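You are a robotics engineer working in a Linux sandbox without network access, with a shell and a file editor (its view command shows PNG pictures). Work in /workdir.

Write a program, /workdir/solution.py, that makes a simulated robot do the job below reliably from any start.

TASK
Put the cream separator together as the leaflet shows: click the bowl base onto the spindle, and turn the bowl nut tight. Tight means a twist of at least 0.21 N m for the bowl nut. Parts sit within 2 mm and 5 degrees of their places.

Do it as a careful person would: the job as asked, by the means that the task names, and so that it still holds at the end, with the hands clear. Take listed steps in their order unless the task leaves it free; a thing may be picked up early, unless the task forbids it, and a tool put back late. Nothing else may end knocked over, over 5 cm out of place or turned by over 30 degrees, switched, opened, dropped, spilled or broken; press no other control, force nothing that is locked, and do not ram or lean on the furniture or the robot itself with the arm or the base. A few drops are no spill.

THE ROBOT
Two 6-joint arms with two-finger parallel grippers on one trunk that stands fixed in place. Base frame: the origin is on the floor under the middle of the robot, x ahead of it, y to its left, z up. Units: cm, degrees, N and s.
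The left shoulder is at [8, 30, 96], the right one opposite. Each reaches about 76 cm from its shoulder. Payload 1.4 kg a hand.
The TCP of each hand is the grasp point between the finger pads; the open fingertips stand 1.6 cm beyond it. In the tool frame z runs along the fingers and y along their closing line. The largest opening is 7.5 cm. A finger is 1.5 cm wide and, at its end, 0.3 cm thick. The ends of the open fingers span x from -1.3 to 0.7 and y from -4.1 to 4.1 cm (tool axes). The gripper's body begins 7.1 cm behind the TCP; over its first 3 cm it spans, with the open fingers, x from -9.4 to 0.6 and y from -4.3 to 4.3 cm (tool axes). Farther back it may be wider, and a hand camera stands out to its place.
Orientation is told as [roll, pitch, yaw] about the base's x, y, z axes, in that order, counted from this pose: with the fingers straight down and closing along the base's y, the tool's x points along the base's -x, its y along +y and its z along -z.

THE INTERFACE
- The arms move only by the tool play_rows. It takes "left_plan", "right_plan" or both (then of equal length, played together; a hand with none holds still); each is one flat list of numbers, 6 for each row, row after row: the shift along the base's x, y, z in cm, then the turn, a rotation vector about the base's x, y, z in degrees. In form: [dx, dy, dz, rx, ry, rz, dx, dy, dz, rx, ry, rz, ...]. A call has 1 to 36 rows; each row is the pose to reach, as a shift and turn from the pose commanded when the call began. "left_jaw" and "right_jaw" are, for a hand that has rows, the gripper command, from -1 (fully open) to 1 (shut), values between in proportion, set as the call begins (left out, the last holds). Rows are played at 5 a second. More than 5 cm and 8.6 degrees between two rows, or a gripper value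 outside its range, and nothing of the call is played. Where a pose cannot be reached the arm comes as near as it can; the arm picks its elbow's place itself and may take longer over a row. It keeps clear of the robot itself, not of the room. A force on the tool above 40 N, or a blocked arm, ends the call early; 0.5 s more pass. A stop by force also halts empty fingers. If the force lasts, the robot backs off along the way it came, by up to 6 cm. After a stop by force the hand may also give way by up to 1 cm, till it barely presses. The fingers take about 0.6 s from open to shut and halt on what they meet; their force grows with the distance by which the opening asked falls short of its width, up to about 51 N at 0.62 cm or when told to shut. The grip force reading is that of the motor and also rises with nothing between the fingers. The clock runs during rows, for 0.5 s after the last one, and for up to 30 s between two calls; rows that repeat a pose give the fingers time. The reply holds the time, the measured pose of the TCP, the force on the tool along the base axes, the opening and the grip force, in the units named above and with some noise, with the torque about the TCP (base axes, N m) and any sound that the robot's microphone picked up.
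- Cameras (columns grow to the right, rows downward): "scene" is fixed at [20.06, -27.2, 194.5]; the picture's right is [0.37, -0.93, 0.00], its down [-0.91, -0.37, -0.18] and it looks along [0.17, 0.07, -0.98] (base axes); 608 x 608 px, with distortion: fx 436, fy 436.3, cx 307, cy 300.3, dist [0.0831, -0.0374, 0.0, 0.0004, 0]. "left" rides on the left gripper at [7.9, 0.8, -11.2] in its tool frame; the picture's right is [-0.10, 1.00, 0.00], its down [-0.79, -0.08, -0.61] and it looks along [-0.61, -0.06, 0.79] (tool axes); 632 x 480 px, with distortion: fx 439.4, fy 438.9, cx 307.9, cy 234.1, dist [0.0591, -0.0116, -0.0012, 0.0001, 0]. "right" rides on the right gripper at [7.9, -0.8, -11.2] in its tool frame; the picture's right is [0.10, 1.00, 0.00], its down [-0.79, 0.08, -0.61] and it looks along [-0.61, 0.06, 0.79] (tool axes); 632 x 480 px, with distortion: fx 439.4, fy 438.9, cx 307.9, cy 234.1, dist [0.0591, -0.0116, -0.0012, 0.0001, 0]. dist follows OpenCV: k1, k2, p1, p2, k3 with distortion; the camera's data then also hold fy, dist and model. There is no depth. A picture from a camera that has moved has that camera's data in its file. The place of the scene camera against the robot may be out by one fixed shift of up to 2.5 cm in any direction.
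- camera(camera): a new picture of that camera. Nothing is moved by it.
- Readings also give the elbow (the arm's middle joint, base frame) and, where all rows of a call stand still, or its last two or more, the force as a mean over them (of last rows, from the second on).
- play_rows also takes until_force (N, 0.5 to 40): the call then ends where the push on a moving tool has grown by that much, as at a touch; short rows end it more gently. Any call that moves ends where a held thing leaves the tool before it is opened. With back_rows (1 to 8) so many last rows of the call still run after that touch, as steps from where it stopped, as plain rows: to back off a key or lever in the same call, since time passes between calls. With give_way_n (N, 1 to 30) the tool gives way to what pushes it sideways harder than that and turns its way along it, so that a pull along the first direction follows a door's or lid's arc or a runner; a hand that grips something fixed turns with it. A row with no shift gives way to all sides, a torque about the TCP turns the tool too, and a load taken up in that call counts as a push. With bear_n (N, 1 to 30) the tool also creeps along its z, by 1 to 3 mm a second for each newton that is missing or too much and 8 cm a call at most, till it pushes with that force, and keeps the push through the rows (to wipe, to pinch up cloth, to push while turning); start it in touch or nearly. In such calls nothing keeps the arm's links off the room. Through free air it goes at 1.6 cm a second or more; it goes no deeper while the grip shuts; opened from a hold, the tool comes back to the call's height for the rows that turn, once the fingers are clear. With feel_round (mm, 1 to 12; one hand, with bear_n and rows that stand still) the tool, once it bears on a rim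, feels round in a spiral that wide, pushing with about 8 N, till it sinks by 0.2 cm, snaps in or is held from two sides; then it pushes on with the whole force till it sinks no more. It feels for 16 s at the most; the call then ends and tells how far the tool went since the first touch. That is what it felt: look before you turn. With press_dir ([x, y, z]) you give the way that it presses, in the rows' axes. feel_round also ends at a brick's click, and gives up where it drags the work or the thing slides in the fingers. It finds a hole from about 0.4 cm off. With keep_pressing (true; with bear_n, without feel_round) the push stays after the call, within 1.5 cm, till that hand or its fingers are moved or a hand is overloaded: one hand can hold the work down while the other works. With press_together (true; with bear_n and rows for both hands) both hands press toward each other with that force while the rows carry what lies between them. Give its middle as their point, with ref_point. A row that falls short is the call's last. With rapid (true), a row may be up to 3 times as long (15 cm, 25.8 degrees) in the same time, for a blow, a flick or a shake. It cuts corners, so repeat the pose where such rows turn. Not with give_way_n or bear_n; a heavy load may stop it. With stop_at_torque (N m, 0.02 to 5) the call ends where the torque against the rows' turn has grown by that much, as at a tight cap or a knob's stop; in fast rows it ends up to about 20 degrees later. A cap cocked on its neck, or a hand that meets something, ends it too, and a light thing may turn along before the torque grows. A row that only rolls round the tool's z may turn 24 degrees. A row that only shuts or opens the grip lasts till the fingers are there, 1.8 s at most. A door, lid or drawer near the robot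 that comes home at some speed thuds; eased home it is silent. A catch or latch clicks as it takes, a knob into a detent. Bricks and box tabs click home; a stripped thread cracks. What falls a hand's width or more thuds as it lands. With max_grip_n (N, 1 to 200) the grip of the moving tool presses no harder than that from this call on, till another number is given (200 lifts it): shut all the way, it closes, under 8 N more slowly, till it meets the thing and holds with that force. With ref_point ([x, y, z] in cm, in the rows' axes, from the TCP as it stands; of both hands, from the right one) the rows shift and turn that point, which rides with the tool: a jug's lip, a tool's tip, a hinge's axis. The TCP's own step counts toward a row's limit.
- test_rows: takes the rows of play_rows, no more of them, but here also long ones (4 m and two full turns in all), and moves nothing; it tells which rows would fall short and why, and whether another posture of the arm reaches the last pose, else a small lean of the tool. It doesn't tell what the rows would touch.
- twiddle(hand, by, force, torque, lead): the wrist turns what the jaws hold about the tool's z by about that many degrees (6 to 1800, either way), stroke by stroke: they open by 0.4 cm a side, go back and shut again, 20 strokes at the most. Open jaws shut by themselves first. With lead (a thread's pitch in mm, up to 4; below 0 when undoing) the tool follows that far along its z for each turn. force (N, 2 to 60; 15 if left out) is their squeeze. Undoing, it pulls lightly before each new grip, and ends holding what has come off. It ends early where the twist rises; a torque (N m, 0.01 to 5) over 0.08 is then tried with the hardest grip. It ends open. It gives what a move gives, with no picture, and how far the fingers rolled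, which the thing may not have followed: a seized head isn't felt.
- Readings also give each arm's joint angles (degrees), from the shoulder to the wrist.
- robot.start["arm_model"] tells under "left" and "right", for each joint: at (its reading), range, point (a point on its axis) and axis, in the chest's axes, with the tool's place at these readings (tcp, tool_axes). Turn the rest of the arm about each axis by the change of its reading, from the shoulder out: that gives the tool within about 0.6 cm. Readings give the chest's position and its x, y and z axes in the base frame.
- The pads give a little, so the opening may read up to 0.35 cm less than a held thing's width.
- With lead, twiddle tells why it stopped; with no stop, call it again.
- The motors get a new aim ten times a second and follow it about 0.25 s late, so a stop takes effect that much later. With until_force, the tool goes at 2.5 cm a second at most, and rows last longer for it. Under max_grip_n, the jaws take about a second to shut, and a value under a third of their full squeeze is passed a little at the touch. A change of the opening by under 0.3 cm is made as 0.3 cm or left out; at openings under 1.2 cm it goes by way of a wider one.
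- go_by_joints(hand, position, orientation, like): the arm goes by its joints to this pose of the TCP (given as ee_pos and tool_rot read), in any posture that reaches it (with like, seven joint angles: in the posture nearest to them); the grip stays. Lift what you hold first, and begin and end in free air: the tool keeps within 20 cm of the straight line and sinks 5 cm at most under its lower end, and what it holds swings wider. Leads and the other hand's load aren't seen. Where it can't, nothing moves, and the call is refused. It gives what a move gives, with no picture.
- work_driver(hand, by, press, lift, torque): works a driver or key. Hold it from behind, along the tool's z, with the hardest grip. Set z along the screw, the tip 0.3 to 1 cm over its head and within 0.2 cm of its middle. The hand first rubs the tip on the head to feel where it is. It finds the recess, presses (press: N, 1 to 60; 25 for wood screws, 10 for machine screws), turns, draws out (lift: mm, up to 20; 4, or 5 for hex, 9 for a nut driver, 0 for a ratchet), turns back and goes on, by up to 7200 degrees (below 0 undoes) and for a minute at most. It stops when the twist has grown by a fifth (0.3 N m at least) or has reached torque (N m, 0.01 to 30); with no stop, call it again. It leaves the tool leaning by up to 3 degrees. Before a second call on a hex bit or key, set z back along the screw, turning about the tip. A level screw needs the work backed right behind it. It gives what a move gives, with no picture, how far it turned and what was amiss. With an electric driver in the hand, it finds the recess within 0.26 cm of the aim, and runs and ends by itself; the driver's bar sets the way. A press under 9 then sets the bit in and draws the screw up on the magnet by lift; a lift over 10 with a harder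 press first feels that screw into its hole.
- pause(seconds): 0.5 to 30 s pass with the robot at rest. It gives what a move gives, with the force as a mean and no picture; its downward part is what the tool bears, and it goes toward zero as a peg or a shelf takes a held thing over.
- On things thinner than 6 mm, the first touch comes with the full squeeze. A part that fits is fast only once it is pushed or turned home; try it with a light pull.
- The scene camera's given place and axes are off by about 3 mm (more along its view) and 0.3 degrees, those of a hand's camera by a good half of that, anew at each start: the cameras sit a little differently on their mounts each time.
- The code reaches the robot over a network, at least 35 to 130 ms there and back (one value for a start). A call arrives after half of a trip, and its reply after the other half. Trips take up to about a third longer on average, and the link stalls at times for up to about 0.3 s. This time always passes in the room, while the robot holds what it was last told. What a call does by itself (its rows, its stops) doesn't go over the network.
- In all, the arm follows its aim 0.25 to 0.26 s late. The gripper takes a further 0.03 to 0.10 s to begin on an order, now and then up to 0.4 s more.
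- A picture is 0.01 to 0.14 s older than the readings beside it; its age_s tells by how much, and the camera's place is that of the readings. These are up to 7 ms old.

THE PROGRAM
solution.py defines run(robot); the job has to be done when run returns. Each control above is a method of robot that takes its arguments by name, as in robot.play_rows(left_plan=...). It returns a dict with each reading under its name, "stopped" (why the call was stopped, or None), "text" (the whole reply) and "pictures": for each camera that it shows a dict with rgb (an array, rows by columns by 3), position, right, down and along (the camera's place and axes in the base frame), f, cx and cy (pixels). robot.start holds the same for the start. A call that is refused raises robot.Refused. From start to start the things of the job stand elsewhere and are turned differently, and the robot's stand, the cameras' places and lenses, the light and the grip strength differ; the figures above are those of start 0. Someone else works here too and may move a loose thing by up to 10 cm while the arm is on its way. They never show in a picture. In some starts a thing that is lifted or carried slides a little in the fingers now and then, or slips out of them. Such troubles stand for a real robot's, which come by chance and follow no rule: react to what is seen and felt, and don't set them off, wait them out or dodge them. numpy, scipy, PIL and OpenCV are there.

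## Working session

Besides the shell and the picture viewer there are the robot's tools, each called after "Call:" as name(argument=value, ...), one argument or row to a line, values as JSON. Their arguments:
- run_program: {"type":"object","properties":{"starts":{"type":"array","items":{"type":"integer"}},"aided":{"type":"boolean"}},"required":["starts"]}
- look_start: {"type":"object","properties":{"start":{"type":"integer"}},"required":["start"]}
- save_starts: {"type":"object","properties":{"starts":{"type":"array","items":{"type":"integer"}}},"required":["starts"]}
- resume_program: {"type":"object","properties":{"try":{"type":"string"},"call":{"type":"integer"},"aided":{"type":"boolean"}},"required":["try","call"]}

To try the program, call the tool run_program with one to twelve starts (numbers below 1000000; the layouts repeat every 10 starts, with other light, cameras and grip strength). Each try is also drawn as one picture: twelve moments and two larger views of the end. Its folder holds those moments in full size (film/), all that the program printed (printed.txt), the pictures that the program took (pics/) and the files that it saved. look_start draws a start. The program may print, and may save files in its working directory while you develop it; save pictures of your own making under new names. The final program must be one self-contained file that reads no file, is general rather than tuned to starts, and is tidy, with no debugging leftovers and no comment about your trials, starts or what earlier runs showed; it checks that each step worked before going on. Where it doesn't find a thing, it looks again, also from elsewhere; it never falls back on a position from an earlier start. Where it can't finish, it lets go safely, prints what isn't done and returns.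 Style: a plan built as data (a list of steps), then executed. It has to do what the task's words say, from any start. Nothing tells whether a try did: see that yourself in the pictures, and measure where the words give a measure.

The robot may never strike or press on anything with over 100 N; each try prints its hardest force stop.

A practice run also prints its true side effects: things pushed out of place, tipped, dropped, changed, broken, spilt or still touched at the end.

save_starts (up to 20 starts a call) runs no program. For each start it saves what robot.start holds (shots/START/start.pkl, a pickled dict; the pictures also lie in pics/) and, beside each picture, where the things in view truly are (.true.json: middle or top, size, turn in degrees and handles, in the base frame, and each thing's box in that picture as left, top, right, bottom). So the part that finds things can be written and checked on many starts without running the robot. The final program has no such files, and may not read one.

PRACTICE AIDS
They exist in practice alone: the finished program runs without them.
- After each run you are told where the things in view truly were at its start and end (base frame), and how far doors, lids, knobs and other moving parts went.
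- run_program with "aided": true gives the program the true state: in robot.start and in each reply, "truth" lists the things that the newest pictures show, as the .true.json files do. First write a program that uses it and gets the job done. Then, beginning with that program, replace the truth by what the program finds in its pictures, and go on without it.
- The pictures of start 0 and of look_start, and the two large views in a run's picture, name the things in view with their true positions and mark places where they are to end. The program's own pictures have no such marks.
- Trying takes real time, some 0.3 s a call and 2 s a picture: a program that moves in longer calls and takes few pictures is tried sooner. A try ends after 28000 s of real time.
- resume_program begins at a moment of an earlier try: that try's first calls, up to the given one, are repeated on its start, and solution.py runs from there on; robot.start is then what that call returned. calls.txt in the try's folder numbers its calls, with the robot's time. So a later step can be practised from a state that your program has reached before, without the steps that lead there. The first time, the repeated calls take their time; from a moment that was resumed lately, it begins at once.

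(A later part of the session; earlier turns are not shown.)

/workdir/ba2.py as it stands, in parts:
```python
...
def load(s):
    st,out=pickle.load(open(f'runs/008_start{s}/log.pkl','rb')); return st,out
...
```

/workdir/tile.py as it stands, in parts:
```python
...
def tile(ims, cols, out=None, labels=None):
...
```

```bash
cd /workdir && ls -la && cat kin.py geo.py devlib.py prof1.py
```

```text
total 436
drwxr-xr-x  8 agent agent   4096 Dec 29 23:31 .
drwxr-xr-x 22 root  root    4096 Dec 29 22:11 ..
drwxr-xr-x  2 agent agent   4096 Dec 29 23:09 __pycache__
-rw-r--r--  1 agent agent   2528 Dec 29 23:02 ba0.py
-rw-r--r--  1 agent agent  10247 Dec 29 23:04 ba1.pkl
-rw-r--r--  1 agent agent   4049 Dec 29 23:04 ba1.py
-rw-r--r--  1 agent agent   2122 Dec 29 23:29 ba2.py
-rw-r--r--  1 agent agent   4211 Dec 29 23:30 ba3.pkl
-rw-r--r--  1 agent agent   1619 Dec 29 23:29 ba3.py
-rw-r--r--  1 agent agent   2275 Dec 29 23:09 devlib.py
-rw-r--r--  1 agent agent    777 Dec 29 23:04 err1.py
-rw-r--r--  1 agent agent   1054 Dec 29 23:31 err2.py
-rw-r--r--  1 agent agent   3102 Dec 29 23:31 err3.py
-rw-r--r--  1 agent agent 265133 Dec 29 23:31 errdata.pkl
-rw-r--r--  1 agent agent    833 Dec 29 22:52 geo.py
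-rw-r--r--  1 agent agent   1765 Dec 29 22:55 kin.py
drwxr-xr-x  2 agent agent   4096 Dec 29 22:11 pics
-rw-r--r--  1 agent agent   6236 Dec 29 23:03 poses0.pkl
-rw-r--r--  1 agent agent  16277 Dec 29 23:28 poses12.pkl
-rw-r--r--  1 agent agent  16277 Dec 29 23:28 poses2.pkl
-rw-r--r--  1 agent agent  16124 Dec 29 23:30 poses22.pkl
-rw-r--r--  1 agent agent   1809 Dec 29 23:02 prof0.py
-rw-r--r--  1 agent agent   1562 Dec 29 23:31 prof1.py
drwxr-xr-x 12 agent agent   4096 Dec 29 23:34 runs
drwxr-xr-x 22 agent agent   4096 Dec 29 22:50 shots
-rw-r--r--  1 agent agent    743 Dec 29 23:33 solution.py
drwxr-xr-x  3 agent agent   4096 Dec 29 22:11 start0
-rw-r--r--  1 agent agent    830 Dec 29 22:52 tile.py
drwxr-xr-x  2 agent agent   4096 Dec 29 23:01 v
-rw-r--r--  1 agent agent   5092 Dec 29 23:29 vis.py
import numpy as np, math
from scipy.spatial.transform import Rotation as Rot
R0=np.diag([-1.,1,-1])
def rot(axis,deg):
    a=np.asarray(axis,float); t=math.radians(deg)
    K=np.array([[0,-a[2],a[1]],[a[2],0,-a[0]],[-a[1],a[0],0]])
    return np.eye(3)+math.sin(t)*K+(1-math.cos(t))*K@K
def rpy2R(rpy): return Rot.from_euler('xyz',rpy,degrees=True).as_matrix()@R0
def R2rpy(R): return Rot.from_matrix(R@R0).as_euler('xyz',degrees=True)
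def tool(yaw,pitch,roll=0): return rot([0,0,1],yaw)@rot([0,1,0],-pitch)@rot([0,0,1],roll)@R0
IDX=[0,1,3,4,5,6]
class Arm:
    def __init__(s,start,h):
        m=start['arm_model'][h]; c=np.array(start['chest position'])
        s.q0=np.array(m['at'])[IDX]; s.rng=np.array(m['range'])[IDX]
        s.pt=np.array(m['point'])[IDX]+c; s.ax=np.array(m['axis'])[IDX]; s.ax/=np.linalg.norm(s.ax,axis=1)[:,None]
        s.tcp=np.array(m['tcp'])+c; u,_,v=np.linalg.svd(np.array(m['tool_axes']).T); s.R=u@v
    def fk(s,q,full=False):
        R=np.eye(3); t=np.zeros(3); P=[];A=[]
        for i in range(6):
            P.append(R@s.pt[i]+t); A.append(R@s.ax[i])
            Ri=rot(s.ax[i],q[i]-s.q0[i]); t=t+R@(s.pt[i]-Ri@s.pt[i]); R=R@Ri
        return (R@s.tcp+t,R@s.R,np.array(P),np.array(A)) if full else (R@s.tcp+t,R@s.R)
    def ik(s,p,R,q=None):
        q=s.q0.copy() if q is None else np.array(q,float)
        for it in range(60):
            p1,R1,P,A=s.fk(q,True)
            e=np.r_[p-p1,20*Rot.from_matrix(R@R1.T).as_rotvec()]
            if np.linalg.norm(e)<1e-3: break
            J=np.r_[np.cross(A,p1-P).T,20*A.T]
            dq=np.degrees(np.linalg.solve(J.T@J+0.5*np.eye(6),J.T@e)); dq*=min(1,20/np.abs(dq).max())
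            q=np.clip(q+dq,s.rng[:,0],s.rng[:,1]); q[2]=max(q[2],12)
        return q,np.linalg.norm(e)
import numpy as np, cv2, pickle, json
from scipy.spatial.transform import Rotation as Rot
def Kof(p): return np.array([[p['f'],0,p['cx']],[0,p.get('fy',p['f']),p['cy']],[0,0,1.]])
def Rof(p):
    R=np.array([p['right'],p['down'],p['along']],float).T
    u,_,vt=np.linalg.svd(R); return u@vt
def rays(p,px):
    q=cv2.undistortPoints(np.array(px,float).reshape(-1,1,2),Kof(p),np.array(p['dist'],float)).reshape(-1,2)
    return np.c_[q,np.ones(len(q))]@Rof(p).T
def onplane(p,px,z):
    r=rays(p,px); o=np.array(p['position']); return o+r*((z-o[2])/r[:,2])[:,None]
def proj(p,X):
    Y=(np.array(X,float).reshape(-1,3)-np.array(p['position']))@Rof(p)
    return cv2.projectPoints(Y,np.zeros(3),np.zeros(3),Kof(p),np.array(p['dist'],float))[0].reshape(-1,2)
def start(s): return pickle.load(open(f'/workdir/shots/{s}/start.pkl','rb'))
import numpy as np, cv2, pickle, json, math
from scipy.spatial.transform import Rotation as Rot
R0=np.diag([-1.,1,-1])
def rpy2R(rpy): return Rot.from_euler('xyz',rpy,degrees=True).as_matrix()@R0
class Dev:
    def __init__(s,robot):
        s.r=robot; s.last=robot.start; s.log=[]
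    def pose(s,h): return np.array(s.last[h+'_ee_pos']), rpy2R(s.last[h+'_tool_rot'])
    def rel(s,h,d,rv=(0,0,0),step=3.0,rstep=7.0,hold=1,**kw):
        d=np.array(d,float); rv=np.array(rv,float)
        n=max(1,math.ceil(np.linalg.norm(d)/step),math.ceil(np.linalg.norm(rv)/rstep))
        rows=[np.r_[d,rv]*(i+1)/n for i in range(n)]+[np.r_[d,rv]]*hold
        s.last=s.r.play_rows(**{h+'_plan':[float(x) for x in np.ravel(rows)]},**kw)
        if s.last['stopped']: print('STOP',s.last['stopped'])
        return s.last
    def go(s,h,p,rpy,**kw):
        p0,Rc=s.pose(h); R=rpy2R(rpy) if np.ndim(rpy)==1 else rpy
        s.rel(h,np.array(p)-p0,Rot.from_matrix(R@Rc.T).as_rotvec(degrees=True),**kw)
        print(h,'go',np.round(p,1),'->',s.last[h+'_ee_pos'],s.last[h+'_tool_rot'],s.last[h+'_joint angles'],s.last[h+'_ft_force'])
    def snap(s,c,tag=''):
        r=s.r.camera(camera=c); s.log.append((tag,c,r)); return r
    def save(s): pickle.dump(s.log,open('log.pkl','wb'))
from kin import *
CAM={'left':np.array([7.9,.8,-11.2]),'right':np.array([7.9,-.8,-11.2])}
J1={'left':np.array([6,30.]),'right':np.array([6,-30.])}
def az(h,X): return math.degrees(math.atan2(X[1]-J1[h][1],X[0]-J1[h][0]))
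def view(h,X,pitch,dist,dyaw=0,roll=0,aim=(0,0,1.5)):
    R=tool(az(h,X)+dyaw,pitch,roll); u=np.array(aim)-CAM[h]; u/=np.linalg.norm(u)
    return np.array(X)-R@(CAM[h]+u*dist),R
class J:
    def __init__(s,robot,h):
        s.r=robot; s.h=h; s.A=Arm(robot.start,h); s.q=s.A.q0.copy(); s.log=[]
    def go(s,q,tag='',hold=0,n=None,**kw):
        p0,R0_=s.A.fk(s.q); p1,R1=s.A.fk(q)
        n=n or max(1,math.ceil(np.abs(q-s.q).max()/4)); rows=[]
        for k in list(range(1,n+1))+[n]*hold:
            p,R=s.A.fk(s.q+(q-s.q)*k/n); rows+=[*(p-p0),*Rot.from_matrix(R@R0_.T).as_rotvec(degrees=True)]
        r=s.r.play_rows(**{s.h+'_plan':[float(x) for x in rows]},**kw); s.q=np.array(q)
        if r['stopped']: print(tag,r['stopped'])
        s.log.append((tag,s.q.copy(),r)); return r
PROF={
'drive':[(0,.78),(4.37,.78),(4.37,7.02),(5.59,7.02),(5.59,7.8),(4.57,7.8),(4.57,8.16),(4.3,8.45),(4.2,8.45),(4.2,7.8),(.98,7.8),(.98,8.15),(.47,8.15),(.47,9.3),(.3,9.53),(0,9.53)],
'base':[(0,0),(3.18,0),(3.18,.74),(2.55,.74),(2.55,1.65),(.8,1.65),(.8,9.5),(.64,9.72),(0,9.72)],
'seal':[(2.75,0),(3.14,0),(3.14,.39),(2.75,.39)],
'dist':[(.85,0),(2.48,0),(2.48,.3),(1.5,1.39),(1.18,1.39),(1.18,5.2),(1.02,5.4),(.85,5.4)],
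'disc':[(2.3,0),(2.48,0),(2.48,.3),(1.55,1.33),(1.25,1.33),(1.25,1.1)],
'top':[(2.3,0),(2.48,0),(2.48,.3),(1.54,1.25),(1.54,3),(1.24,3),(1.24,1.1)],
'hood':[(2.77,0),(3.13,0),(3.13,4.18),(1.99,5.31),(1.99,7.2),(.85,7.2),(.85,6.8),(1.66,6.8),(1.66,5.2),(2.77,3.9)],
'nut':[(.83,0),(1.59,0),(1.59,1.24),(.83,1.24)],
'guard':[(4.68,0),(5.04,0),(5.04,5.4),(4.68,5.4)],
'skim':[(4.2,0),(4.55,0),(4.55,.47),(5.47,.47),(5.47,2.43),(5.19,2.43),(5.19,.8),(3.83,.8),(2.6,1.83),(2.48,1.83),(3.5,.47),(4.2,.47)],
'cream':[(4.75,0),(5.05,0),(5.05,.47),(5.47,.47),(5.47,2.41),(5.2,2.41),(5.2,.82),(2.55,.82),(2.55,1.82),(2.16,1.82),(2.16,.55),(4.75,.55)],
'chamber':[(0,0),(5.03,0),(5.03,.47),(5.5,.47),(5.5,.72),(2.58,1.39),(2.58,1.65),(3.15,1.65),(3.15,4.5),(2.9,4.5),(2.9,1.95),(.25,1.95),(.25,1),(0,1)],
'float':[(0,0),(2.59,0),(2.59,.7),(.7,.92),(.7,2.04),(0,2.04)],
'tank':[(0,0),(2.75,0),(2.75,.59),(3.6,.59),(6.9,3.45),(6.9,6.54),(6.48,6.54),(6.48,3.5),(3.4,.94),(1.06,.94),(1.06,2.52),(.69,2.52),(.69,.94),(0,.94)],
'tap':[(0,0),(2.39,0),(2.39,.67),(1.39,.67),(1.39,2.93),(.58,2.93),(.58,7.2),(1.11,7.2),(1.11,8.37),(.9,8.56),(0,8.56)],
}
```

```bash
cd /workdir && cat vis.py ba0.py ba2.py err3.py tile.py; ls runs runs/*|head -80
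```

```text
import numpy as np, cv2, math
from scipy.spatial.transform import Rotation as Rot
Z=np.array([0,0,1.])
class Pic:
    def __init__(s,p,mask=None):
        s.rgb=p['rgb']; s.h,s.w=s.rgb.shape[:2]
        s.f=np.array([p['f'],p.get('fy',p['f'])]); s.c=np.array([p['cx'],p['cy']]); s.dist=np.array(p.get('dist',np.zeros(5)),float)
        u,_,v=np.linalg.svd(np.array([p['right'],p['down'],p['along']],float).T); s.R=u@v; s.t=np.array(p['position'],float)
        g=np.sqrt(cv2.GaussianBlur(s.rgb.astype(np.float32),(0,0),0.7)+6)*8
        s.gx=cv2.Sobel(g,cv2.CV_32F,1,0,ksize=3,scale=1/8); s.gy=cv2.Sobel(g,cv2.CV_32F,0,1,ksize=3,scale=1/8)
        s.free=np.ones((s.h,s.w),bool) if mask is None else ~mask
    def pix(s,Y):
        z=np.maximum(Y[...,2],1e-3); x=np.clip(Y[...,0]/z,-1.3,1.3); y=np.clip(Y[...,1]/z,-1.3,1.3); r=x*x+y*y; k1,k2,p1,p2,k3=s.dist
        d=1+r*(k1+r*(k2+r*k3))
        return np.stack([x*d+2*p1*x*y+p2*(r+2*x*x),y*d+p1*(r+2*y*y)+2*p2*x*y],-1)*s.f+s.c
    def project(s,X): return s.pix((X-s.t)@s.R)
    def inside(s,u,m=3):
        i=np.round(u).astype(int); ok=(i[...,0]>=m)&(i[...,0]<s.w-m)&(i[...,1]>=m)&(i[...,1]<s.h-m)
        return ok&s.free[np.clip(i[...,1],0,s.h-1),np.clip(i[...,0],0,s.w-1)]
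    def profile(s,u,n,reach,step=0.5):
        o=np.arange(-reach,reach+1e-6,step); t=np.c_[-n[:,1],n[:,0]]; acc=0
        for a in (-1.5,0,1.5):
            q=(u[:,None]+a*t[:,None]+o[None,:,None]*n[:,None]).astype(np.float32)
            acc=acc+cv2.remap(s.gx,q,None,cv2.INTER_LINEAR)*n[:,0,None,None]+cv2.remap(s.gy,q,None,cv2.INTER_LINEAR)*n[:,1,None,None]
        return o,np.sqrt((acc**2).mean(2))/3*s.inside(u[:,None]+o[None,:,None]*n[:,None])
    def edges(s,u,n,reach):
        o,m=s.profile(u,n,reach+.5)
        a,b,c=m[:,:-2],m[:,1:-1],m[:,2:]
        pk=(b>=a)&(b>c)&(a>0)&(c>0)
        sc=pk*np.minimum(b,6+.15*b)*np.exp(-.5*(o[1:-1]/(.7*reach))**2)
        k=sc.argmax(1); i=np.arange(len(u)); a,b,c=a[i,k],b[i,k],c[i,k]
        d=o[1:-1][k]+.25*(a-c)/np.minimum(a-2*b+c,-1e-6)
        return np.clip(d,-reach-1,reach+1),np.where(sc[i,k]>0,b,0)
def blocked(prof,P,c):
    """P: N x 3 in the body's frame, c: the eye."""
    a=np.asarray(prof); b=np.roll(a,-1,0); D=c-P
    R=np.abs(a[:,0]).max(); mid=np.array([0,0,(a[:,1].max()+a[:,1].min())/2]); rad=math.hypot(R,mid[2]-a[:,1].min())
    tt=np.clip(((mid-P)*D).sum(1)/(D*D).sum(1),0,1); near=np.linalg.norm(P+tt[:,None]*D-mid,axis=1)<rad
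    out=np.zeros(len(P),bool)
    if not near.any(): return out
    P=P[near]; D=D[near]
    dr=b[:,0]-a[:,0]; dz=b[:,1]-a[:,1]; flat=np.abs(dz)<1e-3; k=dr/np.where(flat,1,dz)
    pp=(P[:,:2]**2).sum(1)[:,None]; pd=(P[:,:2]*D[:,:2]).sum(1)[:,None]; dd=(D[:,:2]**2).sum(1)[:,None]
    pz=P[:,2:]; Dz=D[:,2:]+1e-9
    r0=a[:,0]+k*(pz-a[:,1]); r1=k*Dz
    A=dd-r1*r1; B=pd-r0*r1; C=pp-r0*r0; disc=B*B-A*C; sq=np.sqrt(np.maximum(disc,0)); hit=np.zeros(A.shape,bool); A=np.where(np.abs(A)<1e-9,1e-9,A)
    for t in ((-B-sq)/A,(-B+sq)/A):
        z=pz+t*Dz; hit|=(disc>0)&(t>1e-4)&(t<1)&((z-a[:,1])*(z-b[:,1])<0)&~flat
    t=(a[:,1]-pz)/Dz; r=np.sqrt(np.maximum(pp+2*t*pd+t*t*dd,0))
    hit|=flat&(t>1e-4)&(t<1)&((r-a[:,0])*(r-b[:,0])<0)
    out[near]=hit.any(1); return out
def outline(prof,c,f,gap=3.5,skip=()):
    """samples (i, s, phi), points, tangents, lifted points; profile runs counter-clockwise in (r, z)."""
    a=np.asarray(prof,float); b=np.roll(a,-1,0); e=b-a; L=np.linalg.norm(e,axis=1); n=np.c_[e[:,1],-e[:,0]]/np.maximum(L,1e-9)[:,None]
    rho=math.hypot(c[0],c[1]); pc=math.atan2(c[1],c[0]); S=[]
    for i in range(len(a)):
        px=f/max(math.hypot(rho,c[2]-a[i,1]),3)/gap
        if a[i,0]>1e-3 and i not in skip:
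            m=int(np.clip(2*math.pi*a[i,0]*px,12,200)); ph=(np.arange(m)+.5)*2*math.pi/m+pc; nn=n[i]+n[i-1]
            S.append(np.c_[np.full(m,i),np.zeros(m),ph,np.tile(nn/np.linalg.norm(nn),(m,1)),np.zeros((m,2))])
        if n[i,0]>.1 and rho>1e-3:
            k=(a[i,0]-n[i,1]*(c[2]-a[i,1])/n[i,0])/rho; m=int(L[i]*px)
            if abs(k)<.98 and m>0:
                for sg in(1,-1): S.append(np.c_[np.full(m,i),(np.arange(m)+.5)/m,np.full(m,pc+sg*math.acos(k)),np.tile(np.r_[n[i],e[i]/L[i]],(m,1))])
    S=np.vstack(S); i=S[:,0].astype(int); rz=a[i]+S[:,1:2]*e[i]; cs=np.c_[np.cos(S[:,2]),np.sin(S[:,2])]
    P=np.c_[rz[:,:1]*cs,rz[:,1]]; Q=P+.04*np.c_[S[:,3:4]*cs,S[:,4]]
    T=np.where(S[:,1:2]>0,np.c_[S[:,5:6]*cs,S[:,6]],np.c_[-cs[:,1],cs[:,0],0*cs[:,0]])
    ok=~blocked(a,Q,c)
    return S[ok,:3],P[ok],T[ok],Q[ok]
def normals(pic,X,T):
    u=pic.project(X); t=pic.project(X+.01*T)-u; l=np.linalg.norm(t,axis=1); t/=np.maximum(l,1e-9)[:,None]
    return u,np.c_[t[:,1],-t[:,0]]
def openmask(h):
    m=np.zeros((480,632),np.uint8)
    P=[(0,335),(25,303),(154,208),(191,162),(200,163),(200,205),(175,372),(296,378),(304,388),(304,430),(417,437),(412,210),(421,185),(431,183),(467,233),(605,357),(632,400),(632,480),(0,480)]
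    P=np.array(P,float)
    if h=='left': P[:,0]=617-P[:,0]; P[:,1]+=4; P[P[:,0]>616,0]=632
    cv2.fillPoly(m,[P.astype(np.int32)],1); return cv2.dilate(m,np.ones((11,11),np.uint8))>0
import pickle,sys
from vis import *; from prof0 import *; from tile import tile
def scene_samples(pic,B,PROF,gap=3.5,only=None):
    out=[]
    for k,(n,p) in enumerate(B):
        if only is not None and k not in only: continue
        Y=(p-pic.t)@pic.R
        if Y[2]<5 or abs(Y[0])>.75*Y[2]+8 or abs(Y[1])>.6*Y[2]+8: continue
        S,P,T,Q=outline(PROF[n],pic.t-p,pic.f[0],gap)
        u=pic.project(P+p); ok=pic.inside(u)&((P+p-pic.t)@pic.R[:,2]>5)
        for j,(m,q) in enumerate(B):
            if j!=k and ok.any(): ok[ok]=~blocked(PROF[m],Q[ok]+p-q,pic.t-q)
        if ok.sum()>5: out.append((k,S[ok],P[ok]+p,T[ok]))
    return out
def draw(pic,sm,sc=2,box=None):
    im=cv2.resize(pic.rgb[:,:,::-1],None,fx=sc,fy=sc,interpolation=cv2.INTER_CUBIC); im=(255*(im/255)**.75).astype(np.uint8)
    for k,S,X,T in sm:
        for u in pic.project(X): cv2.circle(im,tuple(np.round((u+.5)*sc-.5).astype(int)),0 if sc<3 else 1,(0,255,0),-1)
    if box: im=im[box[1]*sc:box[3]*sc,box[0]*sc:box[2]*sc]
    return np.ascontiguousarray(im[::-1,::-1])
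def coarse(pic,X,T,reach,rolls=(-4,-2,0,2,4)):
    best=None; R0=pic.R.copy()
    gx=cv2.GaussianBlur(pic.gx,(0,0),1); gy=cv2.GaussianBlur(pic.gy,(0,0),1)
    maps=np.array([np.minimum(np.sqrt(((gx*math.cos(a)+gy*math.sin(a))**2).mean(2)),4)-np.minimum(np.sqrt(((gx*math.sin(a)-gy*math.cos(a))**2).mean(2)),4) for a in np.arange(12)*math.pi/12])*pic.free
    for ro in rolls:
      for ax in np.arange(-reach,reach+.01,.3):
        for ay in np.arange(-reach,reach+.01,.3):
            pic.R=R0@Rot.from_rotvec([ax,ay,ro],degrees=True).as_matrix()
            if ax==-reach and ay==-reach: u,n=normals(pic,X,T); b=np.round(np.arctan2(n[:,1],n[:,0])/math.pi*12).astype(int)%12
            u=np.round(pic.project(X)).astype(int); s=maps[b,u[:,1].clip(0,pic.h-1),u[:,0].clip(0,pic.w-1)].mean()
            if best is None or s>best[0]: best=(s,pic.R,(ax,ay,ro))
    pic.R=best[1]; return best[0],np.round(best[2],1)
if __name__=='__main__':
    L=pickle.load(open('runs/004_start2/log.pkl','rb'))
    B=[(n,np.array([x,y,z],float)) for n,x,y,z in POS2]; ims=[]; poses=[]
    for i,(t,c,r) in enumerate(L):
        pic=Pic(r['pictures'][c],openmask(c)); sm=scene_samples(pic,B,PROF,8)
        print(i,t,coarse(pic,np.vstack([s[2] for s in sm]),np.vstack([s[3] for s in sm]),6))
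        poses.append((pic.R,pic.t)); ims.append(draw(pic,scene_samples(pic,B,PROF,2),1))
    pickle.dump(poses,open('poses0.pkl','wb'))
    tile([ims[i] for i in (3,10,13,16,20,24,29,32,36)],3,'v/a.png')
from ba1 import *
import prof1, geo
from kin import *
PR0,B,_=pickle.load(open('ba1.pkl','rb'))
def load(s):
    st,out=pickle.load(open(f'runs/008_start{s}/log.pkl','rb')); return st,out
def fitpose(pic,B,PR,sched=(12,8,5,3,2)):
    t0=pic.t.copy()
    for reach in sched:
        sm=scene_samples(pic,B,PR,5)
        if not sm: return 0
        X=np.vstack([s[2] for s in sm]); T=np.vstack([s[3] for s in sm])
        for it in range(2):
            u,nr=normals(pic,X,T); d,m=pic.edges(u,nr,reach); w=np.clip((m-.8)/3,0,1)/(1+(d/(.25*reach))**2)**2*.3
            G=np.stack([((pic.project(X+.01*e)-u)*nr).sum(1)/.01 for e in np.eye(3)],1); J=np.c_[-G,-np.cross(X-pic.t,G)]
            x=np.linalg.solve(J.T@(J*w[:,None])+np.diag([1,1,1,400,400,400]),J.T@(w*d)+np.r_[t0-pic.t,0,0,0])
            pic.t=pic.t+x[:3]; pic.R=Rot.from_rotvec(x[3:]).as_matrix()@pic.R
    return ((np.abs(d)<.8)&(m>1.5)).mean()
if __name__=='__main__':
    s=int(sys.argv[1]); st,out=load(s); res=[]; last={}
    for h,q,r,c in out:
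        best=None
        for mode in range(2):
            pic=Pic(c['pictures'][h],openmask(h)); Rr,tr=pic.R.copy(),pic.t.copy()
            if len(scene_samples(pic,B,prof1.PROF,10))<2: best=(0,pic.R,pic.t); break
            if mode==0:
                if h not in last: continue
                dR=Rot.from_rotvec(np.median([l[0] for l in last[h]],0)).as_matrix(); pic.R=pic.R@dR; pic.t=pic.t+Rr@np.median([l[1] for l in last[h]],0)
                sm=scene_samples(pic,B,prof1.PROF,10); coarse(pic,np.vstack([x[2] for x in sm]),np.vstack([x[3] for x in sm]),2.4,(0,))
            else:
                sm=scene_samples(pic,B,prof1.PROF,10); coarse(pic,np.vstack([x[2] for x in sm]),np.vstack([x[3] for x in sm]),6,(-6,-3,0,3,6))
            sc=fitpose(pic,B,prof1.PROF)
            if best is None or sc>best[0]: best=(sc,pic.R,pic.t)
            if sc>.55: break
        if best[0]>.5: last.setdefault(h,[]).append((Rot.from_matrix(Rr.T@best[1]).as_rotvec(),Rr.T@(best[2]-tr)))
        res.append(best)
    print(s,np.round([r[0] for r in res],2).tolist()); pickle.dump(res,open(f'poses{s}.pkl','wb'))
import pickle,numpy as np
from kin import *
np.set_printoptions(precision=2,suppress=True,linewidth=200)
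data=pickle.load(open('errdata.pkl','rb'))
def basis(A,d):
    q=d['q']; p,R,P,ax=A.fk(q,True); t=d['tr']; C={}
    tw=lambda a,o: np.r_[np.cross(a,t-o),a]*math.pi/180
    Jq=[tw(ax[i],P[i]) for i in range(6)]
    C['off']=[(j,1.5) for j in Jq]
    C['cam']=[(np.r_[d['Rr'][:,i],0,0,0],.15) for i in range(3)]+[(tw(d['Rr'][:,i],t),.2) for i in range(3)]
    ms=[((P[1]+P[2])/2,1.2,1),((P[2]+P[3])/2,1.0,2),(P[4],.5,3),(P[5]+R[:,2]*5,.8,5)]
    tq=np.array([sum(m*9.81*np.cross((c-P[i])/100,[0,0,-1])@ax[i] for c,m,k in ms if k>=i) for i in range(6)]); d['tq']=tq
    C['sag']=[(Jq[i]*tq[i],s) for i,s in ((1,.15),(2,.2),(3,.6),(4,.6))]
    C['gain']=[(Jq[i]*(q[i]-[0,30,80,40,90,0][i])/57.3,.6) for i in range(6)]
    C['harm']=[(Jq[i]*f(math.radians(q[i])),.5) for i in range(6) for f in(math.sin,math.cos)]
    C['harm2']=[(Jq[i]*f(2*math.radians(q[i])),.3) for i in range(6) for f in(math.sin,math.cos)]
    C['dir']=[(Jq[i]*np.clip(((d['qc']-q)[i])/.4,-1,1),.3) for i in range(6)]
    C['gsign']=[(Jq[i]*np.tanh(tq[i]/.1),.3) for i in (1,2,3,4)]
    n=ax[1]; C['base']=[(np.r_[e,0,0,0],.3) for e in np.eye(3)]+[(tw(e,P[0]),.4) for e in np.eye(3)[:2]]
    C['len']=[(np.r_[(P[i+1]-P[i])/np.linalg.norm(P[i+1]-P[i]),0,0,0],.15) for i in (1,2,3)]+[(np.r_[n,0,0,0],.15)]
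    C['skew']=[]
    for i in range(1,6):
        u=np.cross(ax[i],ax[i-1] if i not in(2,3) else P[i]-P[i-1]); u/=np.linalg.norm(u); C['skew']+=[(tw(u,P[i]),.4),(tw(np.cross(ax[i],u),P[i]),.4)]
    C['tool']=[(tw(R[:,i],p),2) for i in range(3)]+[(np.r_[R[:,i],0,0,0],.3) for i in range(3)]
    return C
def fit(A,D,keys,show=False):
    Js=[];ys=[];Ws=[]
    for d in D:
        C=d.setdefault('C',None) or basis(A,d); d['C']=C
        Js.append(np.array([j*s for k in keys for j,s in C[k]]).T); ys.append(np.r_[d['t']-d['tr'],Rot.from_matrix(d['R']@d['Rr'].T).as_rotvec()])
        Ws.append(np.linalg.inv(np.linalg.inv(d['H']*25+1e-3*np.eye(6))+np.diag([.02**2]*3+[.001**2]*3)))
    H=sum(J.T@W@J for J,W in zip(Js,Ws))+np.eye(Js[0].shape[1]); g=sum(J.T@W@y for J,W,y in zip(Js,Ws,ys)); x=np.linalg.solve(H,g); E=[]
    for J,W,y,d in zip(Js,Ws,ys,D):
        e=y-J@np.linalg.solve(H-J.T@W@J,g-J.T@W@y); E.append(np.r_[10*(e[:3]+np.cross(e[3:],d['ee']-d['t'])),np.degrees(e[3:])])
    if show:
        i=0
        for k in keys: n=len(D[0]['C'][k]); print('     ',k,x[i:i+n]*[s for j,s in D[0]['C'][k]]); i+=n
    return 1.48*np.median(np.abs(E),0)
if __name__=='__main__':
  for keys in (['off','cam'],['off','cam','sag'],['off','cam','sag','dir'],['off','cam','sag','gsign'],['off','cam','sag','tool'],['off','cam','sag','base'],['off','cam','sag','harm'],['off','cam','sag','base','len','skew'],['off','cam','sag','base','len','skew','dir','gsign'],['off','cam','sag','base','len','skew','dir','gsign','harm','harm2','tool']):
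    print(keys,np.mean([fit(A,D,keys) for A,D in data.values()],0))
  for k,(A,D) in data.items(): print(k,len(D),fit(A,D,['off','cam','sag','base','len','skew','dir','gsign','tool'],k[0]!=22))
import sys, cv2, numpy as np
def tile(ims, cols, out=None, labels=None):
    h=max(i.shape[0] for i in ims); w=max(i.shape[1] for i in ims)
    rows=(len(ims)+cols-1)//cols
    T=np.zeros((rows*h,cols*w,3),np.uint8)
    for k,i in enumerate(ims):
        if i.ndim==2: i=cv2.cvtColor(i,cv2.COLOR_GRAY2BGR)
        y,x=(k//cols)*h,(k%cols)*w
        T[y:y+i.shape[0],x:x+i.shape[1]]=i
        if labels: cv2.putText(T,str(labels[k]),(x+3,y+14),0,0.5,(0,255,255),1)
    if out: cv2.imwrite(out,T)
    return T
if __name__=='__main__':
    out=sys.argv[1]; cols=int(sys.argv[2]); sc=float(sys.argv[3])
    fs=sys.argv[4:]
    tile([cv2.resize(cv2.imread(f),None,fx=sc,fy=sc,interpolation=cv2.INTER_AREA if sc<1 else cv2.INTER_CUBIC) for f in fs],cols,out,[f.split('/')[-1][:-4] if 'shots' not in f else f.split('/')[1] for f in fs])
runs:
002_start1
003_start2
004_start2
005_start2
006_start2
007_start2
008_start12
008_start2
008_start22
009_start2

runs/002_start1:
pics

runs/003_start2:
calls.txt
film
film.png
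log.pkl
pics
printed.txt
solution.py

runs/004_start2:
calls.txt
film
film.png
log.pkl
pics
printed.txt
solution.py

runs/005_start2:
calls.txt
film
film.png
log.pkl
pics
printed.txt
solution.py

runs/006_start2:
calls.txt
film
film.png
pics
printed.txt
solution.py

runs/007_start2:
calls.txt
film
film.png
log.pkl
pics
printed.txt
solution.py

runs/008_start12:
calls.txt
film
film.png
log.pkl
pics
printed.txt
solution.py

runs/008_start2:
calls.txt
film
film.png
log.pkl
pics
printed.txt
solution.py

runs/008_start22:
calls.txt
film
```

View /workdir/start0/pics/000_scene.png

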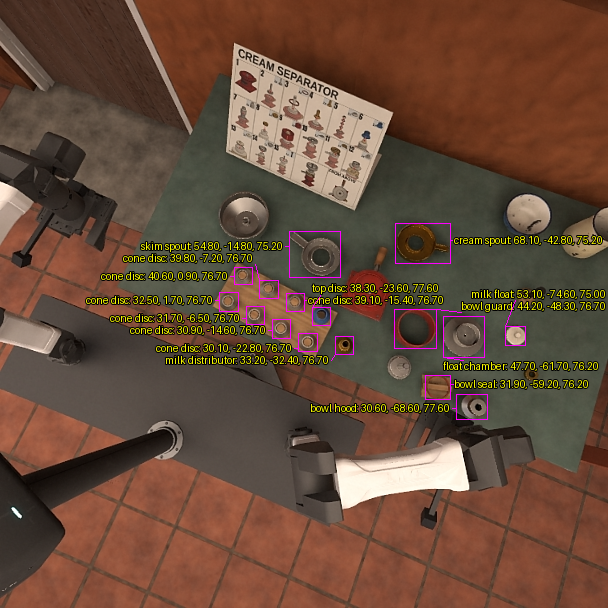

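```bash
cd /workdir && python3 -c "
import pickle,cv2,numpy as np
from tile import tile
L=pickle.load(open('runs/004_start2/log.pkl','rb'))
ims=[np.ascontiguousarray(L[i][2]['pictures'][L[i][1]]['rgb'][::-1,::-1,::-1]) for i in (24,25,36,37)]
tile(ims,2,'v/a.png')
"; cat runs/009_start2/calls.txt | head -5; ls shots/3 shots/3/pics; cat shots/3/pics/000_scene.true.json | head -c 3000
```

```text
1 2.8 s play_rows
2 4.2 s play_rows
3 5.6 s play_rows
4 7.0 s play_rows
5 8.3 s play_rows
shots/3:
pics
start.pkl

shots/3/pics:
000_left.json
000_left.png
000_left.true.json
000_right.json
000_right.png
000_right.true.json
000_scene.json
000_scene.png
000_scene.true.json
{"time_s": 0.0, "things": [{"name": "bowl seal", "centre": [41.2, -36.4, 76.2], "size": [6.3, 6.3, 0.4], "yaw": -77.0, "tilt": 0, "foot_top_z": [76.0, 76.4], "box": [420, 244, 445, 267]}, {"name": "milk distributor", "centre": [46.1, -11.9, 76.7], "size": [5.0, 5.0, 5.4], "yaw": -81.0, "tilt": 0, "foot_top_z": [74.0, 79.4], "box": [350, 303, 369, 323]}, {"name": "cone disc", "centre": [40.9, 28.4, 76.7], "size": [5.0, 5.0, 1.3], "yaw": -90.0, "tilt": 0, "foot_top_z": [76.1, 77.4], "box": [257, 440, 280, 464]}, {"name": "cone disc", "centre": [40.9, 20.2, 76.7], "size": [5.0, 5.0, 1.3], "yaw": -90.0, "tilt": 0, "foot_top_z": [76.1, 77.4], "box": [281, 413, 303, 435]}, {"name": "cone disc", "centre": [41.0, 12.0, 76.7], "size": [5.0, 5.0, 1.3], "yaw": -90.0, "tilt": 0, "foot_top_z": [76.1, 77.4], "box": [305, 386, 318, 407]}, {"name": "cone disc", "centre": [41.0, 3.8, 76.7], "size": [5.0, 5.0, 1.3], "yaw": -90.0, "tilt": 0, "foot_top_z": [76.1, 77.4]}, {"name": "cone disc", "centre": [49.1, 28.5, 76.7], "size": [5.0, 5.0, 1.3], "yaw": -90.0, "tilt": 0, "foot_top_z": [76.1, 77.4], "box": [232, 417, 254, 440]}, {"name":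 "cone disc", "centre": [49.1, 20.3, 76.7], "size": [5.0, 5.0, 1.3], "yaw": -90.0, "tilt": 0, "foot_top_z": [76.1, 77.4], "box": [256, 389, 277, 411]}, {"name": "cone disc", "centre": [49.2, 12.1, 76.7], "size": [5.0, 5.0, 1.3], "yaw": -90.0, "tilt": 0, "foot_top_z": [76.1, 77.4], "box": [278, 364, 299, 385]}, {"name": "top disc", "centre": [49.2, 3.9, 77.6], "size": [5.0, 5.0, 3.0], "yaw": -90.0, "tilt": 0, "foot_top_z": [76.1, 79.1], "box": [301, 339, 316, 359]}, {"name": "bowl hood", "centre": [40.8, -47.1, 77.6], "size": [6.3, 6.3, 7.2], "yaw": -99.0, "tilt": 0, "foot_top_z": [74.0, 81.2], "box": [443, 212, 472, 243]}, {"name": "bowl guard", "centre": [54.1, -27.2, 76.7], "size": [10.1, 10.1, 5.4], "yaw": -87.0, "tilt": 0, "foot_top_z": [74.0, 79.4], "box": [352, 228, 393, 272]}, {"name": "skim spout", "centre": [65.3, 5.7, 75.2], "size": [16.4, 11.0, 2.5], "yaw": 74.0, "tilt": 0, "foot_top_z": [74.0, 76.5], "box": [228, 288, 289, 337]}, {"name": "cream spout", "centre": [76.4, -29.5, 75.2], "size": [15.1, 11.0, 2.5], "yaw": -112.0, "tilt": 0, "foot_top_z": [74.0, 76.5], "box": [287, 183, 339, 222]}, {"name": "float chamber", "centre": [57.5, -42.1, 76.2], "size": [11.0, 11.0, 4.5], "yaw": -83.0, "tilt": 0, "foot_top_z": [74.0, 78.5], "box": [375, 191, 415, 227]}, {"name": "milk float", "centre": [47.4, -55.4, 75.0], "size": [5.2, 5.2, 2.1], "yaw": -90.0, "tilt": 0, "foot_top_z": [74.0, 76.1], "box": [443, 189, 463, 207]}]}
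```

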